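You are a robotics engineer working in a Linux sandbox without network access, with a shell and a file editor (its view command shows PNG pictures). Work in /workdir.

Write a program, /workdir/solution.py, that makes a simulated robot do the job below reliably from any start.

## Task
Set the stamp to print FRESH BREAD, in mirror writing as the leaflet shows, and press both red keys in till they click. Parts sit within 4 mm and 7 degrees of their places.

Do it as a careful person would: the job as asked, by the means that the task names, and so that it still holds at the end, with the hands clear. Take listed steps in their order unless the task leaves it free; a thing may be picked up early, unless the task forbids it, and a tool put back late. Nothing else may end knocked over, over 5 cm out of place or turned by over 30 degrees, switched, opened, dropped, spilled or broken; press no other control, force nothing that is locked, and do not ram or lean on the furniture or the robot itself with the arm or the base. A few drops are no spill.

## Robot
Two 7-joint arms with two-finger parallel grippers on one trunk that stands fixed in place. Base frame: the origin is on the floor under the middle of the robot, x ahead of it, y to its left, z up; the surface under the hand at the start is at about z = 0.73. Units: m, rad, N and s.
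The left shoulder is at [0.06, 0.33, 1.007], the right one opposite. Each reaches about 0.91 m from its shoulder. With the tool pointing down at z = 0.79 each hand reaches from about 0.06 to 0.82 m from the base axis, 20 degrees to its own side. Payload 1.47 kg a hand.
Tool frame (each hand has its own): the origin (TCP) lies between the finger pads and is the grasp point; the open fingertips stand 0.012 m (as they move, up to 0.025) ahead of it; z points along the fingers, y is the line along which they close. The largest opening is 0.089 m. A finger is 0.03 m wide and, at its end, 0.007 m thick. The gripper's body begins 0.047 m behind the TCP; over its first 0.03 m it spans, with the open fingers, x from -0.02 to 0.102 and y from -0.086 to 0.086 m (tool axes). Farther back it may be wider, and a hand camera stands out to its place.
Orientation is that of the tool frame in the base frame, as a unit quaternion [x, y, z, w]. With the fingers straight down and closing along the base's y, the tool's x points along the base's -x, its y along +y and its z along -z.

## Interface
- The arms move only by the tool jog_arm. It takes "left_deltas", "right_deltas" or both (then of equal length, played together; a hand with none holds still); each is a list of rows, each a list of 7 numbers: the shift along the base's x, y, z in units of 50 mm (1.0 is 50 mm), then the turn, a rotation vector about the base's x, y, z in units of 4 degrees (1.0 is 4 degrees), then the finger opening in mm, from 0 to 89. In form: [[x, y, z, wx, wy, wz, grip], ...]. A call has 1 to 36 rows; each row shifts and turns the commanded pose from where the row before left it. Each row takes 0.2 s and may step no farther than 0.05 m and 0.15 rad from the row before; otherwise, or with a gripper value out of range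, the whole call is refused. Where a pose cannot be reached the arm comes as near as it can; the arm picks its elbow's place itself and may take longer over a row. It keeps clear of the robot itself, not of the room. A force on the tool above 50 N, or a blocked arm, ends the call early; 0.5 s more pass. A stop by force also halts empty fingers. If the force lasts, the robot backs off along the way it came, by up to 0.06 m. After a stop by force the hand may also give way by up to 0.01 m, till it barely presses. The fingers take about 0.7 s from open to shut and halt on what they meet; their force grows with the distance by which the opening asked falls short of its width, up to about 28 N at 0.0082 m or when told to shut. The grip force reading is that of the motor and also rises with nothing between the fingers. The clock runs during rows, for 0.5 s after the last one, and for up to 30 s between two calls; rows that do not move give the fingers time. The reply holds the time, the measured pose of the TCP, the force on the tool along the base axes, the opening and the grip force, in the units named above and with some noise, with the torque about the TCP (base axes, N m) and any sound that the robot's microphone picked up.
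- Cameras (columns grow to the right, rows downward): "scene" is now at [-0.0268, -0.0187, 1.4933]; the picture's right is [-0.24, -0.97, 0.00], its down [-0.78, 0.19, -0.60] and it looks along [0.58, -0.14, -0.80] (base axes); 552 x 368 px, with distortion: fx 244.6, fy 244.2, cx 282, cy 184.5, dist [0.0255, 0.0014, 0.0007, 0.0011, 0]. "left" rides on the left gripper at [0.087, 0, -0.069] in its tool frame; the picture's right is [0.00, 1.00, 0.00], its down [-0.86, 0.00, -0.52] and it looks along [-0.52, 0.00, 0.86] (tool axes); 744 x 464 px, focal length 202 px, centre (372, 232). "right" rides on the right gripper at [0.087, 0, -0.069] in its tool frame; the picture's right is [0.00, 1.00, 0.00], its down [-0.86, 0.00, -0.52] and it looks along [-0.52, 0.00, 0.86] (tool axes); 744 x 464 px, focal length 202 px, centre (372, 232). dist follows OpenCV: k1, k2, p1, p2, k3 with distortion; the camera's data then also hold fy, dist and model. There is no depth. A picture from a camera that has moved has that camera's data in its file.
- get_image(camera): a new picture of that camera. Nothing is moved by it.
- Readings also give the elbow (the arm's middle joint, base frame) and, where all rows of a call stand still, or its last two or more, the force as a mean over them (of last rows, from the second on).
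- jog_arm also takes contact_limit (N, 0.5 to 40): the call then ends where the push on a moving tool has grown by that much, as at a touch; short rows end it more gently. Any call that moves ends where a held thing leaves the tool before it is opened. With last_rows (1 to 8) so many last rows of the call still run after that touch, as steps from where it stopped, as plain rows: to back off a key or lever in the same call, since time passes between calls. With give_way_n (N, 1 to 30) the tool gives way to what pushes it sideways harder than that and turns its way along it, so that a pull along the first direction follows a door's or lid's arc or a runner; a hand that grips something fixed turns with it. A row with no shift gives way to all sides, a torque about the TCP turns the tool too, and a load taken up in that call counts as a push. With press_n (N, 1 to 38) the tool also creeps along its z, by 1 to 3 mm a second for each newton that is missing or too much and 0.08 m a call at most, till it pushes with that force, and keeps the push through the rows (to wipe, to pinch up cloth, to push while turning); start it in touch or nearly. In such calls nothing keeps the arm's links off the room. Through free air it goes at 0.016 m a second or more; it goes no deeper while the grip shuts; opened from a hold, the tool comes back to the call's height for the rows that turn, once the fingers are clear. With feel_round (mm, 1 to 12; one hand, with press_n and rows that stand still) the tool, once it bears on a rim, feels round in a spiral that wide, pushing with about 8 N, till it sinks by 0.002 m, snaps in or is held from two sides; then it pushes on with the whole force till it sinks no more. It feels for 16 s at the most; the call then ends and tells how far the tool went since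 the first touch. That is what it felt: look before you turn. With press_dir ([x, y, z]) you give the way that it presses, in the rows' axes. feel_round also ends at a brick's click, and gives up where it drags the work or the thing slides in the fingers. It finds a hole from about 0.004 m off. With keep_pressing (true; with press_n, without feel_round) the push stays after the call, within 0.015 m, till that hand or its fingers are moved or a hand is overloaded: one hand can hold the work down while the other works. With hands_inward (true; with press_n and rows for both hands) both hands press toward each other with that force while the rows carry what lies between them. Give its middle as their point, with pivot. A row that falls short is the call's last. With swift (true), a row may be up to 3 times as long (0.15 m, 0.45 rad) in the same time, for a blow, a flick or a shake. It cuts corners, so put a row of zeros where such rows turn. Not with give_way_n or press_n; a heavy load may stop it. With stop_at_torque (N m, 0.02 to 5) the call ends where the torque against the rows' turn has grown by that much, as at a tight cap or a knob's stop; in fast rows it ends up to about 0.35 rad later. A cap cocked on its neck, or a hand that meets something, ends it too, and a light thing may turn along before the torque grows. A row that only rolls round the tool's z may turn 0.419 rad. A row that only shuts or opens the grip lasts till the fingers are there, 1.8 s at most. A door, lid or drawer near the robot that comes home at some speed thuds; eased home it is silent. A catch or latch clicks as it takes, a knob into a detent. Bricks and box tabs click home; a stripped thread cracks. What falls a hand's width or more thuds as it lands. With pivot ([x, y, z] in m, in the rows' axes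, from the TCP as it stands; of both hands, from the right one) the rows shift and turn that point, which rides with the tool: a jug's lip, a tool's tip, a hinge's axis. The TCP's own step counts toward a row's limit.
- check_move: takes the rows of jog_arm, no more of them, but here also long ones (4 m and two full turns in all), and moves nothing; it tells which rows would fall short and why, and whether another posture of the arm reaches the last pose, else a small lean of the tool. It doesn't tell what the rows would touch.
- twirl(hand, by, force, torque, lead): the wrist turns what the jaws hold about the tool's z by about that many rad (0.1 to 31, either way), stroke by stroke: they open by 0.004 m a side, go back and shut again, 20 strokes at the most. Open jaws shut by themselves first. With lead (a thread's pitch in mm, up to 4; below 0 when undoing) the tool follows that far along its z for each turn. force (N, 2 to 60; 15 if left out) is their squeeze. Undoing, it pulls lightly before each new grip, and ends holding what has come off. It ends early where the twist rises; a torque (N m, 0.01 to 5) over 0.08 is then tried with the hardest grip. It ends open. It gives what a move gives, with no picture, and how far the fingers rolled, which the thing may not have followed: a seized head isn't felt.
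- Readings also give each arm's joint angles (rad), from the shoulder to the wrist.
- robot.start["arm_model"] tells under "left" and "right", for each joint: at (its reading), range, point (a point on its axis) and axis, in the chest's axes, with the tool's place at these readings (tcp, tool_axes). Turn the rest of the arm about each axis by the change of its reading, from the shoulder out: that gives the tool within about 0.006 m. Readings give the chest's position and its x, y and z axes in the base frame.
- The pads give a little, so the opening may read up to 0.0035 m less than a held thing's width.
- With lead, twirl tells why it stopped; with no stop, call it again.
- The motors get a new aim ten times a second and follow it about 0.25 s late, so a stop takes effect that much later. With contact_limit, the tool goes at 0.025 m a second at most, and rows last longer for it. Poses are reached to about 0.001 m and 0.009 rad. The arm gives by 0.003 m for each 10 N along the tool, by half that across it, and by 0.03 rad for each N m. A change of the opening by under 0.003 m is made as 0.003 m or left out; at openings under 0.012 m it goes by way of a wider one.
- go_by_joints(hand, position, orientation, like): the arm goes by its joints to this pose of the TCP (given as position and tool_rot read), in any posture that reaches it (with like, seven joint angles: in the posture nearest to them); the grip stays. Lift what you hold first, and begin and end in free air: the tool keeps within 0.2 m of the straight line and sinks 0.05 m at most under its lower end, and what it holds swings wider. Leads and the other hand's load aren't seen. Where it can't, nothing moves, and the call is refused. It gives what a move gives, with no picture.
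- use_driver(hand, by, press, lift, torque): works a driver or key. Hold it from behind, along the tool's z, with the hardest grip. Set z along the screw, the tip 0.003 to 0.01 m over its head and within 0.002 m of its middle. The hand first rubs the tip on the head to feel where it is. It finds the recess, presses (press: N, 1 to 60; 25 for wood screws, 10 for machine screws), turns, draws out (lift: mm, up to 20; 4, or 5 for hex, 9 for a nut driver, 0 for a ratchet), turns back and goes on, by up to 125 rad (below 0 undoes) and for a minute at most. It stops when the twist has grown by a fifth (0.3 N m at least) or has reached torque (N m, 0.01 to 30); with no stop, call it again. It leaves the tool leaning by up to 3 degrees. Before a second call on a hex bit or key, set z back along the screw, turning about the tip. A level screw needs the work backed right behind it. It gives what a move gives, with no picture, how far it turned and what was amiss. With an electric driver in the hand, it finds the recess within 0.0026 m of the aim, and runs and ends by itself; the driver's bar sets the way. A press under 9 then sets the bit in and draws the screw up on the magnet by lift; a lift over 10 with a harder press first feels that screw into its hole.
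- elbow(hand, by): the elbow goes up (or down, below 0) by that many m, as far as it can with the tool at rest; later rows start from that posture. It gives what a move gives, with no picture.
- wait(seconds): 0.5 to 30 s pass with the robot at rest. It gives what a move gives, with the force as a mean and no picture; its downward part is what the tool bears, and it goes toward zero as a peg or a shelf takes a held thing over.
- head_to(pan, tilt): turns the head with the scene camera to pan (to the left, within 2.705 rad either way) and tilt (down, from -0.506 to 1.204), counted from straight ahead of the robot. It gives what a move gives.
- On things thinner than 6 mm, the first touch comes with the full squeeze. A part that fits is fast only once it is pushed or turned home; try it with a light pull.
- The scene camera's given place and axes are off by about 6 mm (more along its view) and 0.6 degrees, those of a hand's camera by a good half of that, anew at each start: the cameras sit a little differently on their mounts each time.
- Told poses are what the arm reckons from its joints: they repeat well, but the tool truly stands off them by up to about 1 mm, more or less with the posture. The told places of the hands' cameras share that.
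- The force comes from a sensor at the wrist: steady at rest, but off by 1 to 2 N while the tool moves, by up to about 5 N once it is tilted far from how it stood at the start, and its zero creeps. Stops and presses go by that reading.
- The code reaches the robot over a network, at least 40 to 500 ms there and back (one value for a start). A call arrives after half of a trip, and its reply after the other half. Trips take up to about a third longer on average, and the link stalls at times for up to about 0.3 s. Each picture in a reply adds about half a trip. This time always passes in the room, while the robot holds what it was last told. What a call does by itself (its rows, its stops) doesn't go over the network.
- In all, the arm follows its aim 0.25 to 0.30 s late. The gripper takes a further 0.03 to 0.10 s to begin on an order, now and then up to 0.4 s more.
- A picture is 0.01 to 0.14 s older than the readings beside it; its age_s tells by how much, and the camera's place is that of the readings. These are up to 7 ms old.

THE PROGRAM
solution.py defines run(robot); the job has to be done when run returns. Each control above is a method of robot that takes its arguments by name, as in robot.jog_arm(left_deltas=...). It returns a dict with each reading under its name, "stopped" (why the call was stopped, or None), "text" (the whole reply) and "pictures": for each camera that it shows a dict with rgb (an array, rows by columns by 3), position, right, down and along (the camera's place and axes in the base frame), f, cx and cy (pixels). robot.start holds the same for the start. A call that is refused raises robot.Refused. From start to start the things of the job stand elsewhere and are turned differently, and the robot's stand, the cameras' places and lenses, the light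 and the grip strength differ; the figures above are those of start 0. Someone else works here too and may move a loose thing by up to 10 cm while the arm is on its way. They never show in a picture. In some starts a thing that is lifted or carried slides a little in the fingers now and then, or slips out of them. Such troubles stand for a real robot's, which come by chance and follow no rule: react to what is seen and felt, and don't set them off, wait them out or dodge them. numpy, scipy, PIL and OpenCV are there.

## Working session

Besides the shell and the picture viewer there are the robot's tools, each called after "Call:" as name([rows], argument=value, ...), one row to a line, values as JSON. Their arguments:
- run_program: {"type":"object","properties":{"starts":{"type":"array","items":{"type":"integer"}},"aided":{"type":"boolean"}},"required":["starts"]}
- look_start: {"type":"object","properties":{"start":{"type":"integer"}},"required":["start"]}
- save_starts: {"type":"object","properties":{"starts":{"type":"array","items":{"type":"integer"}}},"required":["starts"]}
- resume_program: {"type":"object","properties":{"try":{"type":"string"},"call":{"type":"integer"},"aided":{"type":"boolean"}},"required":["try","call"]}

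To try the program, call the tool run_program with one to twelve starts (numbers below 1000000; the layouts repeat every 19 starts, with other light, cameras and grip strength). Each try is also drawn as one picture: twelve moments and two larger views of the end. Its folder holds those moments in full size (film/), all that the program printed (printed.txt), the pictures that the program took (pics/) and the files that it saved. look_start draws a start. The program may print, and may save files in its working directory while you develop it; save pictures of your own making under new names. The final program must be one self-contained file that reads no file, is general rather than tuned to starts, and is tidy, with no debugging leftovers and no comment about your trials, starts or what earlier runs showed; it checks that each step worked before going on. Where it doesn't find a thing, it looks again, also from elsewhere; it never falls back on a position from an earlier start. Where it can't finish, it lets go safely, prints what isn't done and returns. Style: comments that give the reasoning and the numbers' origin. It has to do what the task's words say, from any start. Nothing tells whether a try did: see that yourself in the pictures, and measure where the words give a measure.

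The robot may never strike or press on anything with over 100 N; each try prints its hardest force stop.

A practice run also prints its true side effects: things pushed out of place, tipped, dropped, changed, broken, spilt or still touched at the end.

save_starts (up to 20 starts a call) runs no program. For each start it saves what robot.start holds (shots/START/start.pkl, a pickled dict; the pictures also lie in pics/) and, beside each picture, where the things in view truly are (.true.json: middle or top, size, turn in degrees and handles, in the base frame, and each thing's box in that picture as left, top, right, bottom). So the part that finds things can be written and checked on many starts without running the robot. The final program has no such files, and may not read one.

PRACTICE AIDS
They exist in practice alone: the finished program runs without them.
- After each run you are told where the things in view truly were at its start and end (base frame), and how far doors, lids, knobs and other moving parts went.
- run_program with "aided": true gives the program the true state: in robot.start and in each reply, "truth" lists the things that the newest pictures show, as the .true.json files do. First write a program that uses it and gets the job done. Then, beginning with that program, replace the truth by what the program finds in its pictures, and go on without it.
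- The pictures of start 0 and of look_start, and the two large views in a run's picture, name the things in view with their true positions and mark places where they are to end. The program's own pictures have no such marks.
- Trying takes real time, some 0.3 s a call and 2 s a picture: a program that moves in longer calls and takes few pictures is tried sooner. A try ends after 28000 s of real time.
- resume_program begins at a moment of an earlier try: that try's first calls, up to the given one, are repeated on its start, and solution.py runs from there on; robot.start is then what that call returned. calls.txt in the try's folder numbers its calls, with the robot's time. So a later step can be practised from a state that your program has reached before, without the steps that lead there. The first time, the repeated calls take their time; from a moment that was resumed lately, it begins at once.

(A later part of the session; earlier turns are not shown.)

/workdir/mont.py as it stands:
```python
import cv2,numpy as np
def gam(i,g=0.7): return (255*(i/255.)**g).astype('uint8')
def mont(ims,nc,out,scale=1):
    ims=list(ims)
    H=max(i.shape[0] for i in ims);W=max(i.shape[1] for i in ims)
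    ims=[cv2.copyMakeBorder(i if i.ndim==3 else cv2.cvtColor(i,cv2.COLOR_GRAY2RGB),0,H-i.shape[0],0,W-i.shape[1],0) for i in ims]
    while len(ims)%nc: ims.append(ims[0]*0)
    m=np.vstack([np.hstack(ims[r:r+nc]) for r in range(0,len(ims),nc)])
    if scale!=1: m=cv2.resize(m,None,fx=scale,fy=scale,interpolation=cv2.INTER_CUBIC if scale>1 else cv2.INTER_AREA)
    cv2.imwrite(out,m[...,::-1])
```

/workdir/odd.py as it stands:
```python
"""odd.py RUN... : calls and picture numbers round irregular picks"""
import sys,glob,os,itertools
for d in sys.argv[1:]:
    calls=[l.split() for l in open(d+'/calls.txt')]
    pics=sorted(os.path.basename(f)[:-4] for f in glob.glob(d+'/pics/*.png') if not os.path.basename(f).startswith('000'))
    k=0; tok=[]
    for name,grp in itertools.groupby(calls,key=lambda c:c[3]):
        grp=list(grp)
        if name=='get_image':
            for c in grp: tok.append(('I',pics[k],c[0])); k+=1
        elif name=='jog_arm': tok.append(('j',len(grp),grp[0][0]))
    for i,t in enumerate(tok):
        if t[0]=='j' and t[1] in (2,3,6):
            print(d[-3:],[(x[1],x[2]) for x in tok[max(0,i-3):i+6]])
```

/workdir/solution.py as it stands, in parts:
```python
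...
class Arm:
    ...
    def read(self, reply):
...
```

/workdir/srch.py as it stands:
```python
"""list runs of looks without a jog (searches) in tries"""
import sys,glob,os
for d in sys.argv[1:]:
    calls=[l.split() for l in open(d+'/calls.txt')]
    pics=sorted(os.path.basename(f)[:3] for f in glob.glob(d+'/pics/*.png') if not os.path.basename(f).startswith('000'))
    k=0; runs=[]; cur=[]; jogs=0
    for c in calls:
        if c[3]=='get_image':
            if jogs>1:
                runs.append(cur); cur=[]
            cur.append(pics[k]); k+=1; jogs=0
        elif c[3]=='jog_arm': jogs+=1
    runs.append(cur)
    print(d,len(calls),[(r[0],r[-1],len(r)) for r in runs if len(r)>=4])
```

View /workdir/runs/026_start210/film.png

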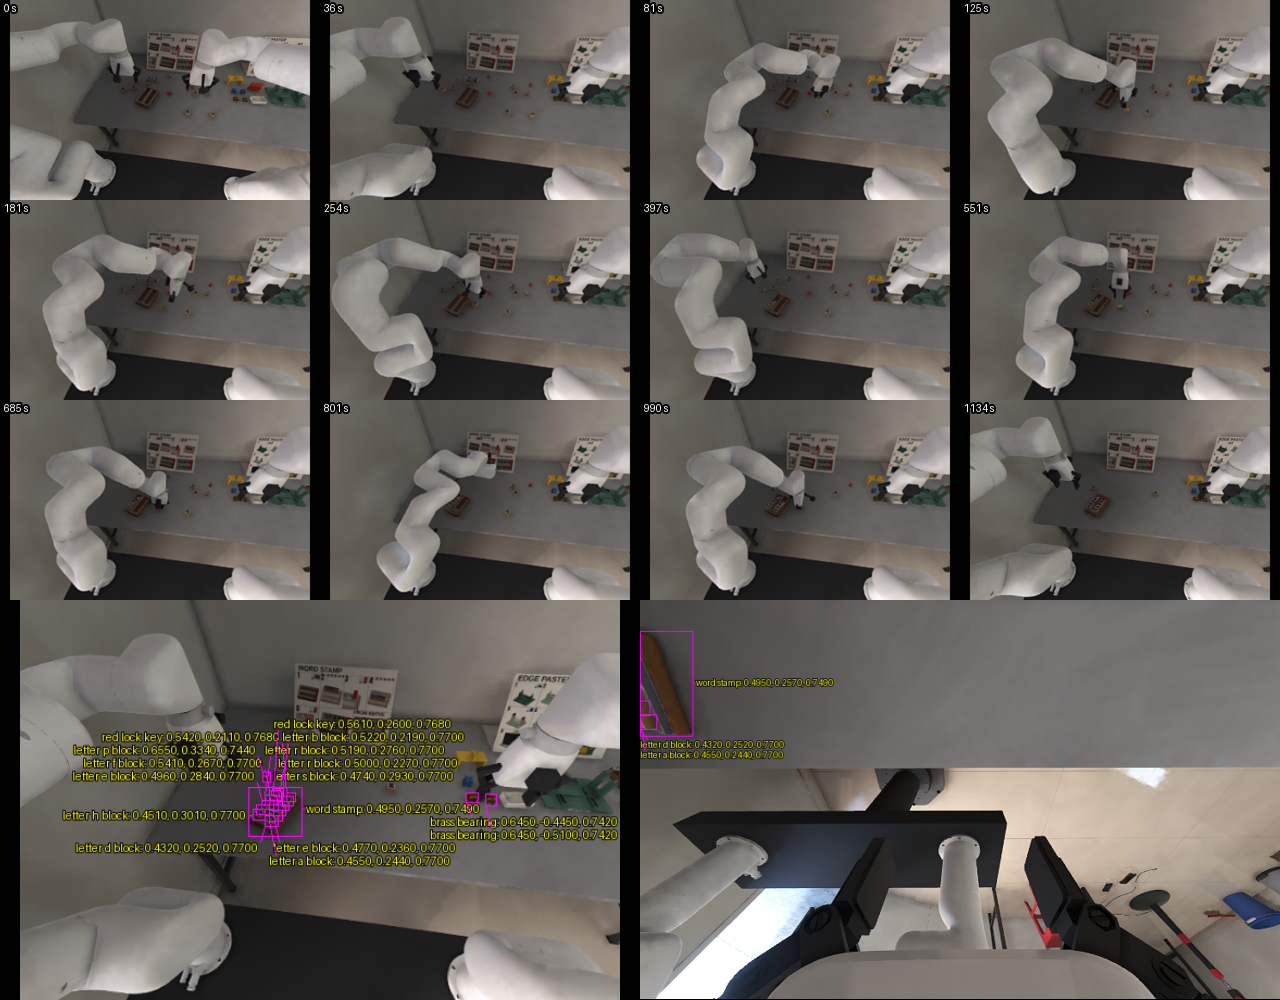

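Call:
run_program(starts=[314,315,316,317,318,319,320,321,322,323,324,325])

```text
start 314: the program ran to its end; ended at 590 s after 354 calls; force stops 0; side effects: none; picture: runs/033_start314/film.png
truly, at the start (base frame, m): word stamp middle [0.592, 0.106, 0.749], turned -90.0 degrees; letter h block middle [0.442, 0.03, 0.744], turned 92.0 degrees; letter s block middle [0.681, 0.274, 0.744], turned 149.0 degrees; letter e block middle [0.489, -0.033, 0.744], turned -37.0 degrees; letter r block middle [0.704, 0.114, 0.744], turned 41.0 degrees; letter f block middle [0.681, 0.33, 0.744], turned -61.0 degrees; letter d block middle [0.454, 0.144, 0.744], turned -137.0 degrees; letter a block middle [0.656, -0.041, 0.744], turned 152.0 degrees; letter e block middle [0.597, 0.289, 0.744], turned 27.0 degrees; letter r block middle [0.628, 0.387, 0.744], turned 168.0 degrees; letter b block middle [0.588, 0.233, 0.744], turned -22.0 degrees; red lock key middle [0.719, 0.054, 0.738], turned 152.0 degrees; red lock key middle [0.649, -0.112, 0.738], turned 1.0 degrees; letter n block middle [0.555, -0.102, 0.744], turned -1.0 degrees; letter p block middle [0.555, 0.384, 0.744], turned -84.0 degrees; brass bearing middle [0.545, -0.395, 0.742], turned -85.0 degrees
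truly, at the end (base frame, m): word stamp middle [0.593, 0.107, 0.749], turned -91.0 degrees; letter h block middle [0.62, 0.164, 0.77], turned -91.0 degrees; letter s block middle [0.619, 0.14, 0.77], turned -91.0 degrees; letter e block middle [0.619, 0.116, 0.77], turned -91.0 degrees; letter r block middle [0.619, 0.092, 0.77], turned -91.0 degrees; letter f block middle [0.618, 0.068, 0.77], turned -91.0 degrees; letter d block middle [0.567, 0.164, 0.77], turned -91.0 degrees; letter a block middle [0.567, 0.14, 0.77], turned -91.0 degrees; letter e block middle [0.567, 0.116, 0.77], turned -91.0 degrees; letter r block middle [0.567, 0.092, 0.77], turned -91.0 degrees; letter b block middle [0.567, 0.068, 0.77], turned -91.0 degrees; red lock key middle [0.566, 0.047, 0.768], turned -91.0 degrees; red lock key middle [0.618, 0.046, 0.768], turned -91.0 degrees; brass bearing middle [0.545, -0.395, 0.742], turned -85.0 degrees; letter p block middle [0.555, 0.384, 0.744], turned -84.0 degrees; brass bearing middle [0.545, -0.46, 0.742], turned -95.0 degrees

start 315: the program ran to its end; ended at 642 s after 365 calls; force stops 0; side effects: none; picture: runs/033_start315/film.png
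truly, at the start (base frame, m): word stamp middle [0.6, -0.018, 0.749], turned -71.0 degrees; letter h block middle [0.653, -0.368, 0.744], turned -97.0 degrees; letter s block middle [0.603, 0.113, 0.744], turned 147.0 degrees; letter e block middle [0.647, -0.184, 0.744], turned 131.0 degrees; letter r block middle [0.464, 0.134, 0.744], turned -93.0 degrees; letter f block middle [0.728, -0.093, 0.744], turned -114.0 degrees; letter d block middle [0.459, -0.079, 0.744], turned -109.0 degrees; letter a block middle [0.545, -0.418, 0.744], turned -129.0 degrees; letter e block middle [0.508, -0.171, 0.744], turned -8.0 degrees; letter r block middle [0.456, 0.188, 0.744], turned 62.0 degrees; letter b block middle [0.732, -0.189, 0.744], turned -132.0 degrees; red lock key middle [0.403, -0.176, 0.738], turned 173.0 degrees; red lock key middle [0.422, 0.04, 0.738], turned 91.0 degrees; letter p block middle [0.555, 0.234, 0.744], turned -84.0 degrees; letter n block middle [0.555, -0.252, 0.744], turned -1.0 degrees
truly, at the end (base frame, m): word stamp middle [0.599, -0.016, 0.749], turned -71.0 degrees; letter h block middle [0.604, 0.046, 0.77], turned -71.0 degrees; letter s block middle [0.612, 0.023, 0.77], turned -71.0 degrees; letter e block middle [0.62, 0.0, 0.77], turned -71.0 degrees; letter r block middle [0.579, -0.039, 0.77], turned -70.0 degrees; letter f block middle [0.636, -0.045, 0.77], turned -71.0 degrees; letter d block middle [0.556, 0.029, 0.77], turned -71.0 degrees; letter a block middle [0.563, 0.006, 0.77], turned -71.0 degrees; letter e block middle [0.571, -0.017, 0.77], turned -71.0 degrees; letter r block middle [0.628, -0.022, 0.77], turned -71.0 degrees; letter b block middle [0.587, -0.062, 0.77], turned -71.0 degrees;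 red lock key middle [0.643, -0.065, 0.768], turned -71.0 degrees; red lock key middle [0.594, -0.082, 0.768], turned -70.0 degrees; letter n block middle [0.555, -0.252, 0.744], turned -1.0 degrees; letter p block middle [0.555, 0.234, 0.744], turned -84.0 degrees; brass bearing middle [0.545, -0.545, 0.742], turned -85.0 degrees

start 316: the program ran to its end; ended at 681 s after 376 calls; force stops 0; side effects: none; picture: runs/033_start316/film.png
truly, at the start (base frame, m): word stamp middle [0.482, -0.019, 0.749], turned 153.0 degrees; letter h block middle [0.623, 0.052, 0.744], turned 79.0 degrees; letter s block middle [0.638, 0.408, 0.744], turned -163.0 degrees; letter e block middle [0.607, -0.214, 0.744], turned 148.0 degrees; letter r block middle [0.696, -0.126, 0.744], turned -59.0 degrees; letter f block middle [0.693, 0.111, 0.744], turned -153.0 degrees; letter d block middle [0.603, 0.207, 0.744], turned -106.0 degrees; letter a block middle [0.75, -0.172, 0.744], turned 108.0 degrees; letter e block middle [0.666, 0.221, 0.744], turned 133.0 degrees; letter r block middle [0.646, 0.342, 0.744], turned 64.0 degrees; letter b block middle [0.67, -0.065, 0.744], turned 163.0 degrees; red lock key middle [0.755, 0.046, 0.738], turned 153.0 degrees; red lock key middle [0.663, -0.01, 0.738], turned 43.0 degrees; letter n block middle [0.555, -0.202, 0.744], turned -1.0 degrees; letter p block middle [0.555, 0.284, 0.744], turned -84.0 degrees; brass bearing middle [0.545, -0.495, 0.742], turned -85.0 degrees
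truly, at the end (base frame, m): word stamp middle [0.483, -0.02, 0.749], turned 153.0 degrees; letter h block middle [0.522, -0.069, 0.77], turned 153.0 degrees; letter s block middle [0.501, -0.058, 0.77], turned 153.0 degrees; letter e block middle [0.479, -0.047, 0.77], turned 153.0 degrees; letter r block middle [0.458, -0.036, 0.77], turned 153.0 degrees; letter f block middle [0.437, -0.026, 0.77], turned 153.0 degrees; letter d block middle [0.546, -0.022, 0.77], turned 153.0 degrees; letter a block middle [0.524, -0.012, 0.77], turned 153.0 degrees; letter e block middle [0.503, -0.001, 0.77], turned 153.0 degrees; letter r block middle [0.481, 0.01, 0.77], turned 153.0 degrees; letter b block middle [0.46, 0.02, 0.77], turned 153.0 degrees; red lock key middle [0.441, 0.03, 0.768], turned 154.0 degrees; red lock key middle [0.418, -0.016, 0.768], turned 152.0 degrees; letter p block middle [0.555, 0.284, 0.744], turned -84.0 degrees; letter n block middle [0.555, -0.202, 0.744], turned -1.0 degrees; brass bearing middle [0.545, -0.495, 0.742], turned -85.0 degrees

start 317: the program ran to its end; ended at 593 s after 393 calls; force stops 0; side effects: none; picture: runs/033_start317/film.png
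truly, at the start (base frame, m): word stamp middle [0.544, -0.063, 0.749], turned 90.0 degrees; letter h block middle [0.65, -0.059, 0.744], turned -112.0 degrees; letter s block middle [0.541, 0.269, 0.744], turned -172.0 degrees; letter e block middle [0.687, -0.121, 0.744], turned -169.0 degrees; letter r block middle [0.758, -0.041, 0.744], turned -158.0 degrees; letter f block middle [0.577, 0.099, 0.744], turned 86.0 degrees; letter d block middle [0.545, -0.282, 0.744], turned 9.0 degrees; letter a block middle [0.742, -0.438, 0.744], turned 95.0 degrees; letter e block middle [0.816, 0.024, 0.744], turned 23.0 degrees; letter r block middle [0.765, 0.167, 0.744], turned -48.0 degrees; letter b block middle [0.743, -0.348, 0.744], turned -44.0 degrees; red lock key middle [0.766, 0.107, 0.738], turned 163.0 degrees; red lock key middle [0.739, -0.166, 0.738], turned 169.0 degrees; letter n block middle [0.605, -0.252, 0.744], turned -1.0 degrees; letter p block middle [0.605, 0.234, 0.744], turned -84.0 degrees
truly, at the end (base frame, m): word stamp middle [0.544, -0.066, 0.749], turned 90.0 degrees; letter h block middle [0.517, -0.122, 0.77], turned 90.0 degrees; letter s block middle [0.518, -0.098, 0.77], turned 90.0 degrees; letter e block middle [0.517, -0.074, 0.77], turned 90.0 degrees; letter r block middle [0.517, -0.05, 0.77], turned 90.0 degrees; letter f block middle [0.518, -0.026, 0.77], turned 91.0 degrees; letter d block middle [0.569, -0.122, 0.77], turned 90.0 degrees; letter a block middle [0.57, -0.098, 0.77], turned 90.0 degrees; letter e block middle [0.569, -0.074, 0.77], turned 90.0 degrees; letter r block middle [0.569, -0.05, 0.77], turned 90.0 degrees; letter b block middle [0.57, -0.026, 0.77], turned 90.0 degrees; red lock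 key middle [0.569, -0.005, 0.768], turned 89.0 degrees; red lock key middle [0.517, -0.005, 0.768], turned 91.0 degrees; letter n block middle [0.605, -0.252, 0.744], turned -1.0 degrees; letter p block middle [0.605, 0.234, 0.744], turned -84.0 degrees; brass bearing middle [0.595, -0.545, 0.742], turned -85.0 degrees

start 318: the program ran to its end; ended at 619 s after 400 calls; force stops 0; side effects: none; picture: runs/033_start318/film.png
truly, at the start (base frame, m): word stamp middle [0.578, -0.048, 0.749], turned -104.0 degrees; letter h block middle [0.823, -0.232, 0.744], turned -117.0 degrees; letter s block middle [0.444, 0.023, 0.744], turned 177.0 degrees; letter e block middle [0.717, -0.155, 0.744], turned 117.0 degrees; letter r block middle [0.66, -0.197, 0.744], turned -121.0 degrees; letter f block middle [0.631, 0.277, 0.744], turned -7.0 degrees; letter d block middle [0.429, -0.057, 0.744], turned -110.0 degrees; letter a block middle [0.565, -0.326, 0.744], turned 105.0 degrees; letter e block middle [0.743, 0.282, 0.744], turned -16.0 degrees; letter r block middle [0.606, 0.08, 0.744], turned -2.0 degrees; letter b block middle [0.709, 0.01, 0.744], turned 153.0 degrees; red lock key middle [0.354, -0.142, 0.738], turned -54.0 degrees; red lock key middle [0.619, 0.211, 0.738], turned 116.0 degrees; letter n block middle [0.555, -0.252, 0.744], turned -1.0 degrees; letter p block middle [0.555, 0.234, 0.744], turned -84.0 degrees; brass bearing middle [0.545, -0.545, 0.742], turned -85.0 degrees
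truly, at the end (base frame, m): word stamp middle [0.579, -0.045, 0.749], turned -104.0 degrees; letter h block middle [0.617, 0.004, 0.77], turned -104.0 degrees; letter s block middle [0.611, -0.019, 0.77], turned -104.0 degrees; letter e block middle [0.606, -0.043, 0.77], turned -104.0 degrees; letter r block middle [0.55, -0.053, 0.77], turned -104.0 degrees; letter f block middle [0.595, -0.089, 0.77], turned -104.0 degrees; letter d block middle [0.567, 0.017, 0.77], turned -104.0 degrees; letter a block middle [0.561, -0.007, 0.77], turned -104.0 degrees; letter e block middle [0.555, -0.03, 0.77], turned -104.0 degrees; letter r block middle [0.6, -0.066, 0.77], turned -104.0 degrees; letter b block middle [0.544, -0.077, 0.77], turned -104.0 degrees; red lock key middle [0.589, -0.11, 0.768], turned -104.0 degrees; red lock key middle [0.539, -0.097, 0.768], turned -104.0 degrees; letter n block middle [0.555, -0.252, 0.744], turned -1.0 degrees; letter p block middle [0.555, 0.234, 0.744], turned -84.0 degrees; brass bearing middle [0.545, -0.545, 0.742], turned -85.0 degrees

start 319: the program ran to its end; ended at 698 s after 422 calls; force stops 0; side effects: none; picture: runs/033_start319/film.png
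truly, at the start (base frame, m): word stamp middle [0.685, -0.118, 0.749], turned 157.0 degrees; letter h block middle [0.54, -0.202, 0.744], turned 14.0 degrees; letter s block middle [0.574, 0.162, 0.744], turned -46.0 degrees; letter e block middle [0.853, -0.304, 0.744], turned -9.0 degrees; letter r block middle [0.707, 0.143, 0.744], turned 142.0 degrees; letter f block middle [0.552, -0.005, 0.744], turned 22.0 degrees; letter d block middle [0.439, -0.157, 0.744], turned 13.0 degrees; letter a block middle [0.543, -0.129, 0.744], turned -22.0 degrees; letter e block middle [0.524, 0.053, 0.744], turned 46.0 degrees; letter r block middle [0.582, 0.058, 0.744], turned 78.0 degrees; letter b block middle [0.442, 0.031, 0.744], turned -39.0 degrees; red lock key middle [0.479, -0.313, 0.738], turned -61.0 degrees; red lock key middle [0.675, 0.068, 0.738], turned -175.0 degrees; letter p block middle [0.555, 0.234, 0.744], turned -84.0 degrees; letter n block middle [0.555, -0.252, 0.744], turned -1.0 degrees
truly, at the end (base frame, m): word stamp middle [0.686, -0.118, 0.749], turned 157.0 degrees; letter h block middle [0.728, -0.164, 0.77], turned 157.0 degrees; letter s block middle [0.706, -0.155, 0.77], turned 157.0 degrees; letter e block middle [0.704, -0.098, 0.77], turned 157.0 degrees; letter r block middle [0.682, -0.089, 0.77], turned 157.0 degrees; letter f block middle [0.64, -0.127, 0.77], turned 158.0 degrees; letter d block middle [0.748, -0.117, 0.77], turned 157.0 degrees; letter a block middle [0.726, -0.107, 0.77], turned 157.0 degrees; letter e block middle [0.684, -0.146, 0.77], turned 158.0 degrees; letter r block middle [0.662, -0.137, 0.77], turned 158.0 degrees; letter b block middle [0.659, -0.079, 0.77], turned 158.0 degrees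; red lock key middle [0.62, -0.119, 0.768], turned 158.0 degrees; red lock key middle [0.64, -0.071, 0.768], turned 157.0 degrees; letter n block middle [0.555, -0.252, 0.744], turned -1.0 degrees; letter p block middle [0.555, 0.234, 0.744], turned -84.0 degrees; brass bearing middle [0.545, -0.545, 0.742], turned -85.0 degrees

start 320: the program ran to its end; ended at 554 s after 366 calls; force stops 0; side effects: none; picture: runs/033_start320/film.png
truly, at the start (base frame, m): word stamp middle [0.528, 0.003, 0.749], turned 22.0 degrees; letter h block middle [0.738, 0.158, 0.744], turned 81.0 degrees; letter s block middle [0.603, 0.24, 0.744], turned -146.0 degrees; letter e block middle [0.456, -0.275, 0.744], turned 154.0 degrees; letter r block middle [0.748, 0.071, 0.744], turned 7.0 degrees; letter f block middle [0.494, 0.433, 0.744], turned -109.0 degrees; letter d block middle [0.718, -0.258, 0.744], turned -113.0 degrees; letter a block middle [0.616, 0.129, 0.744], turned -123.0 degrees; letter e block middle [0.474, 0.328, 0.744], turned -90.0 degrees; letter r block middle [0.792, 0.273, 0.744], turned 171.0 degrees; letter b block middle [0.684, -0.173, 0.744], turned 113.0 degrees; red lock key middle [0.467, 0.158, 0.738], turned -50.0 degrees; red lock key middle [0.717, 0.285, 0.738], turned 127.0 degrees; letter p block middle [0.555, 0.334, 0.744], turned -84.0 degrees; letter n block middle [0.555, -0.152, 0.744], turned -1.0 degrees; brass bearing middle [0.545, -0.445, 0.742], turned -85.0 degrees
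truly, at the end (base frame, m): word stamp middle [0.526, 0.002, 0.749], turned 22.0 degrees; letter h block middle [0.463, 0.005, 0.77], turned 22.0 degrees; letter s block middle [0.486, 0.013, 0.77], turned 22.0 degrees; letter e block middle [0.508, 0.022, 0.77], turned 22.0 degrees; letter r block middle [0.53, 0.031, 0.77], turned 22.0 degrees; letter f block middle [0.552, 0.04, 0.77], turned 22.0 degrees; letter d block middle [0.483, -0.044, 0.77], turned 22.0 degrees; letter a block middle [0.505, -0.035, 0.77], turned 22.0 degrees; letter e block middle [0.527, -0.026, 0.77], turned 22.0 degrees; letter r block middle [0.55, -0.017, 0.77], turned 22.0 degrees; letter b block middle [0.572, -0.008, 0.77], turned 22.0 degrees; red lock key middle [0.572, 0.048, 0.768], turned 21.0 degrees; red lock key middle [0.592, 0.0, 0.768], turned 21.0 degrees; letter p block middle [0.555, 0.334, 0.744], turned -84.0 degrees; brass bearing middle [0.545, -0.445, 0.742], turned -85.0 degrees; brass bearing middle [0.545, -0.51, 0.742], turned -95.0 degrees

start 321: the program ran to its end; ended at 628 s after 399 calls; force stops 0; side effects: none; picture: runs/033_start321/film.png
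truly, at the start (base frame, m): word stamp middle [0.578, 0.121, 0.749], turned -91.0 degrees; letter h block middle [0.721, 0.113, 0.744], turned 40.0 degrees; letter s block middle [0.435, 0.19, 0.744], turned 69.0 degrees; letter e block middle [0.539, -0.199, 0.744], turned -109.0 degrees; letter r block middle [0.458, 0.079, 0.744], turned 144.0 degrees; letter f block middle [0.729, 0.381, 0.744], turned 174.0 degrees; letter d block middle [0.621, -0.09, 0.744], turned -108.0 degrees; letter a block middle [0.764, 0.234, 0.744], turned -103.0 degrees; letter e block middle [0.656, 0.423, 0.744], turned -123.0 degrees; letter r block middle [0.341, 0.201, 0.744], turned 50.0 degrees; letter b block middle [0.683, -0.162, 0.744], turned 171.0 degrees; red lock key middle [0.601, 0.299, 0.738], turned 88.0 degrees; red lock key middle [0.672, 0.252, 0.738], turned -153.0 degrees; letter n block middle [0.555, -0.052, 0.744], turned -1.0 degrees; brass bearing middle [0.545, -0.345, 0.742], turned -85.0 degrees; blue bearing middle [0.62, -0.345, 0.747], turned -94.0 degrees
truly, at the end (base frame, m): word stamp middle [0.578, 0.122, 0.749], turned -91.0 degrees; letter h block middle [0.604, 0.179, 0.77], turned -91.0 degrees; letter s block middle [0.605, 0.155, 0.77], turned -91.0 degrees; letter e block middle [0.552, 0.131, 0.77], turned -90.0 degrees; letter r block middle [0.604, 0.107, 0.77], turned -91.0 degrees; letter f block middle [0.604, 0.083, 0.77], turned -91.0 degrees; letter d block middle [0.553, 0.179, 0.77], turned -91.0 degrees; letter a block middle [0.552, 0.155, 0.77], turned -91.0 degrees; letter e block middle [0.605, 0.131, 0.77], turned -91.0 degrees; letter r block middle [0.552, 0.107, 0.77], turned -90.0 degrees; letter b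 block middle [0.551, 0.083, 0.77], turned -91.0 degrees; red lock key middle [0.552, 0.062, 0.768], turned -91.0 degrees; red lock key middle [0.604, 0.061, 0.768], turned 89.0 degrees; brass bearing middle [0.545, -0.345, 0.742], turned -85.0 degrees; brass bearing middle [0.545, -0.41, 0.742], turned -95.0 degrees; letter p block middle [0.555, 0.434, 0.744], turned -84.0 degrees

start 322: the program ran to its end; ended at 686 s after 398 calls; force stops 0; side effects: none; picture: runs/033_start322/film.png
truly, at the start (base frame, m): word stamp middle [0.553, -0.027, 0.749], turned -8.0 degrees; letter h block middle [0.759, -0.005, 0.744], turned 167.0 degrees; letter s block middle [0.82, -0.078, 0.744], turned 117.0 degrees; letter e block middle [0.555, -0.335, 0.744], turned -150.0 degrees; letter r block middle [0.655, 0.107, 0.744], turned -80.0 degrees; letter f block middle [0.663, 0.188, 0.744], turned -68.0 degrees; letter d block middle [0.727, -0.382, 0.744], turned -108.0 degrees; letter a block middle [0.416, -0.269, 0.744], turned 46.0 degrees; letter e block middle [0.727, 0.07, 0.744], turned 85.0 degrees; letter r block middle [0.727, 0.258, 0.744], turned 177.0 degrees; letter b block middle [0.703, -0.271, 0.744], turned -163.0 degrees; red lock key middle [0.568, -0.162, 0.738], turned 155.0 degrees; red lock key middle [0.523, 0.103, 0.738], turned 96.0 degrees; letter n block middle [0.605, -0.252, 0.744], turned -1.0 degrees; letter p block middle [0.605, 0.234, 0.744], turned -84.0 degrees
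truly, at the end (base frame, m): word stamp middle [0.55, -0.027, 0.749], turned -8.0 degrees; letter h block middle [0.497, 0.006, 0.77], turned -8.0 degrees; letter s block middle [0.521, 0.003, 0.77], turned -8.0 degrees; letter e block middle [0.537, -0.051, 0.77], turned -8.0 degrees; letter r block middle [0.569, -0.004, 0.77], turned -8.0 degrees; letter f block middle [0.592, -0.007, 0.77], turned -8.0 degrees; letter d block middle [0.49, -0.045, 0.77], turned -8.0 degrees; letter a block middle [0.514, -0.048, 0.77], turned -8.0 degrees; letter e block middle [0.545, 0.0, 0.77], turned -8.0 degrees; letter r block middle [0.561, -0.055, 0.77], turned -8.0 degrees; letter b block middle [0.585, -0.059, 0.77], turned -8.0 degrees; red lock key middle [0.613, -0.01, 0.768], turned -8.0 degrees; red lock key middle [0.606, -0.061, 0.768], turned -9.0 degrees; letter n block middle [0.605, -0.252, 0.744], turned -1.0 degrees; letter p block middle [0.605, 0.234, 0.744], turned -84.0 degrees; brass bearing middle [0.595, -0.545, 0.742], turned -85.0 degrees

start 323: the program ran to its end; ended at 671 s after 441 calls; force stops 0; side effects: none; picture: runs/033_start323/film.png
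truly, at the start (base frame, m): word stamp middle [0.609, -0.062, 0.749], turned -87.0 degrees; letter h block middle [0.692, -0.378, 0.744], turned 71.0 degrees; letter s block middle [0.668, -0.225, 0.744], turned 133.0 degrees; letter e block middle [0.63, -0.398, 0.744], turned 166.0 degrees; letter r block middle [0.506, -0.048, 0.744], turned -49.0 degrees; letter f block middle [0.735, 0.129, 0.744], turned -127.0 degrees; letter d block middle [0.587, -0.235, 0.744], turned -158.0 degrees; letter a block middle [0.589, -0.471, 0.744], turned -41.0 degrees; letter e block middle [0.718, -0.004, 0.744], turned -158.0 degrees; letter r block middle [0.4, 0.009, 0.744], turned 153.0 degrees; letter b block middle [0.73, -0.055, 0.744], turned 71.0 degrees; red lock key middle [0.407, -0.333, 0.738], turned 175.0 degrees; red lock key middle [0.544, 0.076, 0.738], turned -150.0 degrees; letter n block middle [0.555, -0.302, 0.744], turned -1.0 degrees; brass bearing middle [0.545, -0.595, 0.742], turned -85.0 degrees; letter p block middle [0.555, 0.184, 0.744], turned -84.0 degrees
truly, at the end (base frame, m): word stamp middle [0.61, -0.06, 0.749], turned -87.0 degrees; letter h block middle [0.633, -0.003, 0.77], turned -87.0 degrees; letter s block middle [0.634, -0.027, 0.77], turned -87.0 degrees; letter e block middle [0.584, -0.053, 0.77], turned -87.0 degrees; letter r block middle [0.636, -0.074, 0.77], turned -87.0 degrees; letter f block middle [0.638, -0.098, 0.77], turned -87.0 degrees; letter d block middle [0.581, -0.005, 0.77], turned -87.0 degrees; letter a block middle [0.583, -0.029, 0.77], turned -87.0 degrees; letter e block middle [0.635, -0.051, 0.77], turned -87.0 degrees; letter r block middle [0.584, -0.077, 0.77], turned -87.0 degrees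; letter b block middle [0.586, -0.101, 0.77], turned -87.0 degrees; red lock key middle [0.587, -0.122, 0.768], turned -88.0 degrees; red lock key middle [0.639, -0.12, 0.768], turned -88.0 degrees; letter n block middle [0.555, -0.302, 0.744], turned -1.0 degrees; letter p block middle [0.555, 0.184, 0.744], turned -84.0 degrees; brass bearing middle [0.545, -0.595, 0.742], turned -85.0 degrees

start 324: the program ran to its end; ended at 709 s after 412 calls; force stops 0; side effects: none; picture: runs/033_start324/film.png
truly, at the start (base frame, m): word stamp middle [0.573, 0.201, 0.749], turned -18.0 degrees; letter h block middle [0.48, -0.259, 0.744], turned 78.0 degrees; letter s block middle [0.773, 0.167, 0.744], turned 63.0 degrees; letter e block middle [0.477, -0.096, 0.744], turned 92.0 degrees; letter r block middle [0.737, 0.321, 0.744], turned 36.0 degrees; letter f block middle [0.779, 0.23, 0.744], turned -116.0 degrees; letter d block middle [0.669, -0.242, 0.744], turned -95.0 degrees; letter a block middle [0.833, 0.071, 0.744], turned -175.0 degrees; letter e block middle [0.725, 0.234, 0.744], turned 21.0 degrees; letter r block middle [0.627, 0.404, 0.744], turned 53.0 degrees; letter b block middle [0.731, -0.137, 0.744], turned 56.0 degrees; red lock key middle [0.772, -0.277, 0.738], turned 65.0 degrees; red lock key middle [0.642, 0.047, 0.738], turned 127.0 degrees; letter n block middle [0.655, -0.152, 0.744], turned -1.0 degrees; letter p block middle [0.655, 0.334, 0.744], turned -84.0 degrees
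truly, at the end (base frame, m): word stamp middle [0.57, 0.202, 0.749], turned -18.0 degrees; letter h block middle [0.524, 0.243, 0.77], turned -18.0 degrees; letter s block middle [0.547, 0.236, 0.77], turned -18.0 degrees; letter e block middle [0.554, 0.179, 0.77], turned -18.0 degrees; letter r block middle [0.592, 0.221, 0.77], turned -18.0 degrees; letter f block middle [0.615, 0.214, 0.77], turned -18.0 degrees; letter d block middle [0.508, 0.194, 0.77], turned -18.0 degrees; letter a block middle [0.531, 0.187, 0.77], turned -18.0 degrees; letter e block middle [0.57, 0.229, 0.77], turned -18.0 degrees; letter r block middle [0.577, 0.172, 0.77], turned -18.0 degrees; letter b block middle [0.6, 0.165, 0.77], turned -17.0 degrees; red lock key middle [0.62, 0.158, 0.768], turned -18.0 degrees; red lock key middle [0.636, 0.208, 0.768], turned -18.0 degrees; letter p block middle [0.655, 0.334, 0.744], turned -84.0 degrees; brass bearing middle [0.645, -0.445, 0.742], turned -85.0 degrees; brass bearing middle [0.645, -0.51, 0.742], turned -95.0 degrees

start 325: the program ran to its end; ended at 630 s after 402 calls; force stops 0; side effects: none; picture: runs/033_start325/film.png
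truly, at the start (base frame, m): word stamp middle [0.692, -0.117, 0.749], turned -160.0 degrees; letter h block middle [0.556, -0.039, 0.744], turned -111.0 degrees; letter s block middle [0.571, 0.078, 0.744], turned -143.0 degrees; letter e block middle [0.761, -0.287, 0.744], turned 104.0 degrees; letter r block middle [0.767, 0.113, 0.744], turned -119.0 degrees; letter f block middle [0.736, 0.013, 0.744], turned 54.0 degrees; letter d block middle [0.486, 0.088, 0.744], turned 148.0 degrees; letter a block middle [0.574, -0.351, 0.744], turned -179.0 degrees; letter e block middle [0.607, 0.22, 0.744], turned 90.0 degrees; letter r block middle [0.646, 0.078, 0.744], turned -171.0 degrees; letter b block middle [0.476, -0.037, 0.744], turned -28.0 degrees; red lock key middle [0.557, -0.124, 0.738], turned -5.0 degrees; red lock key middle [0.708, 0.184, 0.738], turned 129.0 degrees; letter p block middle [0.555, 0.234, 0.744], turned -84.0 degrees; letter n block middle [0.555, -0.252, 0.744], turned -1.0 degrees
truly, at the end (base frame, m): word stamp middle [0.694, -0.116, 0.749], turned -159.0 degrees; letter h block middle [0.756, -0.12, 0.77], turned -159.0 degrees; letter s block middle [0.734, -0.129, 0.77], turned -159.0 degrees; letter e block middle [0.712, -0.137, 0.77], turned -159.0 degrees; letter r block middle [0.671, -0.097, 0.77], turned -159.0 degrees; letter f block middle [0.667, -0.155, 0.77], turned -159.0 degrees; letter d block middle [0.738, -0.072, 0.77], turned -159.0 degrees; letter a block middle [0.716, -0.081, 0.77], turned -159.0 degrees; letter e block middle [0.694, -0.089, 0.77], turned -159.0 degrees; letter r block middle [0.689, -0.146, 0.77], turned -159.0 degrees; letter b block middle [0.649, -0.106, 0.77], turned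 -159.0 degrees; red lock key middle [0.647, -0.162, 0.768], turned -159.0 degrees; red lock key middle [0.628, -0.113, 0.768], turned -159.0 degrees; letter n block middle [0.555, -0.252, 0.744], turned -1.0 degrees; letter p block middle [0.555, 0.234, 0.744], turned -84.0 degrees; brass bearing middle [0.545, -0.545, 0.742], turned -85.0 degrees
```

```bash
cd /workdir && python3 - <<'EOF'
import numpy as np,glob,re
# stamp; then H S E R F D A E R B key key as (x mm, y mm, turn), copied from the run's report
E={
314:[(593,107,-91),(620,164,-91),(619,140,-91),(619,116,-91),(619,92,-91),(618,68,-91),(567,164,-91),(567,140,-91),(567,116,-91),(567,92,-91),(567,68,-91),(566,47,-91),(618,46,-91)],
315:[(599,-16,-71),(604,46,-71),(612,23,-71),(620,0,-71),(579,-39,-70),(636,-45,-71),(556,29,-71),(563,6,-71),(571,-17,-71),(628,-22,-71),(587,-62,-71),(643,-65,-71),(594,-82,-70)],
316:[(483,-20,153),(522,-69,153),(501,-58,153),(479,-47,153),(458,-36,153),(437,-26,153),(546,-22,153),(524,-12,153),(503,-1,153),(481,10,153),(460,20,153),(441,30,154),(418,-16,152)],
317:[(544,-66,90),(517,-122,90),(518,-98,90),(517,-74,90),(517,-50,90),(518,-26,91),(569,-122,90),(570,-98,90),(569,-74,90),(569,-50,90),(570,-26,90),(569,-5,89),(517,-5,91)],
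318:[(579,-45,-104),(617,4,-104),(611,-19,-104),(606,-43,-104),(550,-53,-104),(595,-89,-104),(567,17,-104),(561,-7,-104),(555,-30,-104),(600,-66,-104),(544,-77,-104),(589,-110,-104),(539,-97,-104)],
319:[(686,-118,157),(728,-164,157),(706,-155,157),(704,-98,157),(682,-89,157),(640,-127,158),(748,-117,157),(726,-107,157),(684,-146,158),(662,-137,158),(659,-79,158),(620,-119,158),(640,-71,157)],
320:[(526,2,22),(463,5,22),(486,13,22),(508,22,22),(530,31,22),(552,40,22),(483,-44,22),(505,-35,22),(527,-26,22),(550,-17,22),(572,-8,22),(572,48,21),(592,0,21)],
321:[(578,122,-91),(604,179,-91),(605,155,-91),(552,131,-90),(604,107,-91),(604,83,-91),(553,179,-91),(552,155,-91),(605,131,-91),(552,107,-90),(551,83,-91),(552,62,-91),(604,61,89)],
322:[(550,-27,-8),(497,6,-8),(521,3,-8),(537,-51,-8),(569,-4,-8),(592,-7,-8),(490,-45,-8),(514,-48,-8),(545,0,-8),(561,-55,-8),(585,-59,-8),(613,-10,-8),(606,-61,-9)],
323:[(610,-60,-87),(633,-3,-87),(634,-27,-87),(584,-53,-87),(636,-74,-87),(638,-98,-87),(581,-5,-87),(583,-29,-87),(635,-51,-87),(584,-77,-87),(586,-101,-87),(587,-122,-88),(639,-120,-88)],
324:[(570,202,-18),(524,243,-18),(547,236,-18),(554,179,-18),(592,221,-18),(615,214,-18),(508,194,-18),(531,187,-18),(570,229,-18),(577,172,-18),(600,165,-17),(620,158,-18),(636,208,-18)],
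325:[(694,-116,-159),(756,-120,-159),(734,-129,-159),(712,-137,-159),(671,-97,-159),(667,-155,-159),(738,-72,-159),(716,-81,-159),(694,-89,-159),(689,-146,-159),(649,-106,-159),(647,-162,-159),(628,-113,-159)]}
kinds=list('HSERFDAERB')+['key','key']
slots=[(k,(-56.9+24.2*i if i<5 else 60.5),y) for w,y in (('FRESH',26),('BREAD',-26)) for i,k in enumerate([*reversed(w),'key'])]
for s,v in E.items():
    a=np.radians(v[0][2]); R=np.array([[np.cos(a),-np.sin(a)],[np.sin(a),np.cos(a)]])
    loc=[(k,(np.array(p[:2])-v[0][:2])@R,(p[2]-v[0][2]+180)%360-180) for k,p in zip(kinds,v[1:])]
    off=max(min(np.linalg.norm(p-(x,y)) for kk,p,_ in loc if kk==k) for k,x,y in slots)
    ang=max(abs((t+90)%180-90) if k=='key' else abs(t) for k,_,t in loc)
    print(s,'worst %.1f mm %d deg'%(off,ang))
for d in sorted(glob.glob('runs/033_start*')):
    calls=[l.split()[3] for l in open(d+'/calls.txt')]
    s=''.join({'jog_arm':'j','go_by_joints':'g','wait':'w','get_image':'I'}.get(c,'?') for c in calls)
    s=re.sub('g+','g',s).replace('gwI','L')
    s=re.sub('j+',lambda m:str(len(m.group())) if len(m.group())<10 else '(%d)'%len(m.group()),s)
    print(d[-3:],s, '| printed:',repr(open(d+'/printed.txt').read()))
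EOF
python3 odd.py runs/033_start*; md5sum solution.py
```

```text
314 worst 1.4 mm 0 deg
315 worst 1.1 mm 1 deg
316 worst 1.7 mm 1 deg
317 worst 1.3 mm 1 deg
318 worst 1.3 mm 0 deg
319 worst 1.3 mm 1 deg
320 worst 1.6 mm 1 deg
321 worst 1.5 mm 1 deg
322 worst 1.1 mm 1 deg
323 worst 1.2 mm 1 deg
324 worst 1.3 mm 1 deg
325 worst 1.6 mm 0 deg
314 gw1gw1LLLgwLLLgwL4L7IL4L7IL4L7IL4L7IL4L7IgwL4L5IL4L5IL9gwL4L7IL4L7IL4L7IL4L7IL4L7IL4L5IL4L5IL4L5IL9gw1Igw | printed: ''
315 gw1gw1LLLgwLLLL4L7IgwL4L7IgwL4L7IgwL6IL4L7IgwL4L7ILLL4L5IL4L5IL9gw1IL4L7IL4L7IL4L7IgwL4L7IgwL4L7IL4L5IL4L5IL8gw1Igw | printed: ''
316 gw1gw1LLLgwLLLLL4L7IgwL4L7IgwL4L7IL4L7IgwL4L7IL4L5IL4L5IL4L5IL8gw1I4L7IgwL4L7IgwL4L7IL4L7IgwL4L7IgwL4L5IL4L5IL4L5IL8gw1Igw | printed: ''
317 gw1gw1LLLgwLLLL4L7IgwL4L7IgwL4L7IL4L7IL4L7IL4L5IgwL4L5IL4L5IL8gwL4L7IL4L7Igwgw1I4L5IL4L7IL4L7IgwL4L7IgwL4L5IL4L5IL4L5IL8gw1Igw | printed: ''
318 gw1gw1LLLgwLLLL4L5IgwL4L7IL4L7IgwL4L7IL4L7IgwL4L5IL4L7ILLgwLLL4L5IL4L5IL8gw1I4L7IL4L7IgwL4L7IgwL4L7IL4L7IgwL4L5IL4L5IgwL8gw1Igw | printed: ''
319 gw1gw1LLLgwLLLL4L7IL4L7IL4L7IL4L7IL4L7ILLL4L5IL4L6IL8gw1I4L7IL4L7IL4L5IL4L7IgwL4L7IgwL4L7IgwL4L5IL4g2IgwLLLLLLLL4L5IL4L5IL9gw1Igw | printed: ''
320 gw1gw1LLLgwLLLgwL4L7IL4L7IgwL4L7IgwL4L7IL4L7IL4L5IL4L5IL8gwL4L7Igwgw1I4L7IL4L7IL4L7IgwL4L7IgwL4L5IL4L5IL4L5IL9gw1Igw | printed: ''
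321 gw1gw1LLLgwLLLgwLL4L7IL4L7IL4L7IL4L7IL4L7IL4L5IL4L5IL6ILLL4L5IL8gw1I4L7IL4L5IL4L7IgwL4L7IgwL4L7IgwL4L7IgwL4L5IL4L5IL4L5ILgw | printed: ''
322 gw1gw1LLLgwLLLLL4L7IL4L5IgwL4L7IL4L7IL4L7IL4L7ILLgwL4L5IL4L5IL9gw1I4L7IL4L7IL4L7IgwL4L7IgwL4L7IgwL4L5IL4L5IL4L5IL9gw1Igw | printed: ''
323 gw1gw1LLLgwLLLLL4L7IL4L7IL4L7IL4L7IgwL4L5IgwL6IL4L7ILLgwL4L5IgwL4L5IL8gw1I4L7IL4L7ILLLLLL4L5ILgwL4L7IgwL4L7IL4L7IL4L7IL4L5IL4L5IL4L5IL8gw1Igw | printed: ''
324 gw1gw1LLLgwLLLgwL4L7IL6IL4L7IL4L7IL4L7IL4L7IL4L5IL4L5IL4L5IL8gwL4L7IL4L5IL4L7IL4L7Igwgw1I4L7IgwL4L7IL4L5IL4L5IgwL4L5IL8gw1Igw | printed: ''
325 gw1gw1LLLgwLLLLL4L7IL4L7IL4L7IL4L7IgwL4L5IgwL4L7IL4L5IL4L5IL8gw1I6IL4L7IL4L7IgwL4L7IL4L5IgwL4L7IL4L7IgwL4L5IL4L5IgwL4L5IL8gw1Igw | printed: ''
315 [(7, '90'), ('121_right', '97'), ('128_left', '103'), (6, '104'), ('136_left', '110'), ('141_left', '114'), (4, '115'), ('151_left', '122'), (7, '123')]
319 [('192_right', '159'), (4, '160'), ('200_right', '166'), (6, '167'), ('208_right', '173'), ('211_right', '176'), (8, '177'), (1, '187'), ('224_right', '188')]
319 [('376_left', '329'), ('381_left', '334'), (4, '335'), (2, '340'), ('390_left', '342'), ('397_right', '349'), ('400_right', '352'), ('403_right', '355'), ('407_right', '358')]
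321 [(5, '164'), ('202_left', '169'), ('208_left', '175'), (6, '176'), ('216_left', '182'), ('219_left', '185'), ('223_left', '188'), ('226_left', '191'), (4, '192')]
323 [(5, '126'), ('159_left', '131'), ('166_right', '137'), (6, '138'), ('174_right', '144'), ('177_right', '147'), (4, '148'), ('185_right', '154'), (7, '155')]
324 [(7, '52'), ('076_left', '59'), ('080_left', '63'), (6, '64'), ('090_left', '70'), ('095_left', '74'), (4, '75'), ('106_left', '83'), (7, '84')]
325 [(8, '195'), (1, '205'), ('242_right', '206'), (6, '207'), ('249_right', '213'), ('252_right', '216'), (4, '217'), ('260_right', '223'), (7, '224')]
3fe51f628d82d1c1242e967bfff19b4c  solution.py
```

```bash
cd /workdir && python3 srch.py runs/033_start323 runs/033_start319 && ls runs/033_start323/pics | grep png | tr '\n' ' ' && python3 - <<'EOF'
import cv2,glob,numpy as np
from mont import *
sets=[(315,['128','136']),(321,['208','216']),(323,['166','174']),(324,['080','090']),(325,['242','249']),(319,['381','390'])]
ims=[]
for st,ns in sets:
    for n in ns:
        f=glob.glob(f'runs/033_start{st}/pics/{n}_*.png')[0]
        im=cv2.imread(f)[...,::-1][0:400,150:594]
        im=gam(im).copy()
        cv2.putText(im,f'{st} {n}',(4,20),0,.7,(255,255,0),2); ims.append(im)
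mont(ims,4,'v/odd_c.png')
EOF
```

```text
runs/033_start323 441 [('014', '050', 8), ('193', '208', 4), ('297', '318', 7)]
runs/033_start319 421 [('014', '047', 7), ('156', '167', 4), ('390', '420', 9)]
000_left.png 000_right.png 000_scene.png 014_left.png 017_left.png 024_left.png 033_right.png 036_right.png 042_right.png 046_right.png 050_right.png 059_right.png 069_right.png 072_right.png 082_right.png 091_right.png 095_right.png 105_right.png 114_right.png 119_right.png 127_right.png 136_right.png 144_left.png 152_left.png 159_left.png 166_right.png 174_right.png 177_right.png 185_right.png 193_right.png 198_right.png 201_right.png 208_left.png 216_left.png 222_left.png 230_right.png 239_right.png 245_right.png 248_right.png 261_right.png 269_right.png 277_right.png 281_right.png 288_right.png 297_right.png 301_right.png 304_right.png 307_right.png 310_right.png 315_right.png 318_right.png 326_right.png 332_right.png 335_right.png 342_left.png 349_left.png 357_left.png 364_right.png 371_right.png 379_right.png 383_right.png 390_right.png 398_right.png 403_right.png 410_right.png 418_right.png 421_right.png 429_right.png 435_right.png 438_right.png 447_right.png 453_right.png 458_right.png 465_right.png 472_right.png 475_right.png 487_right.png 
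```

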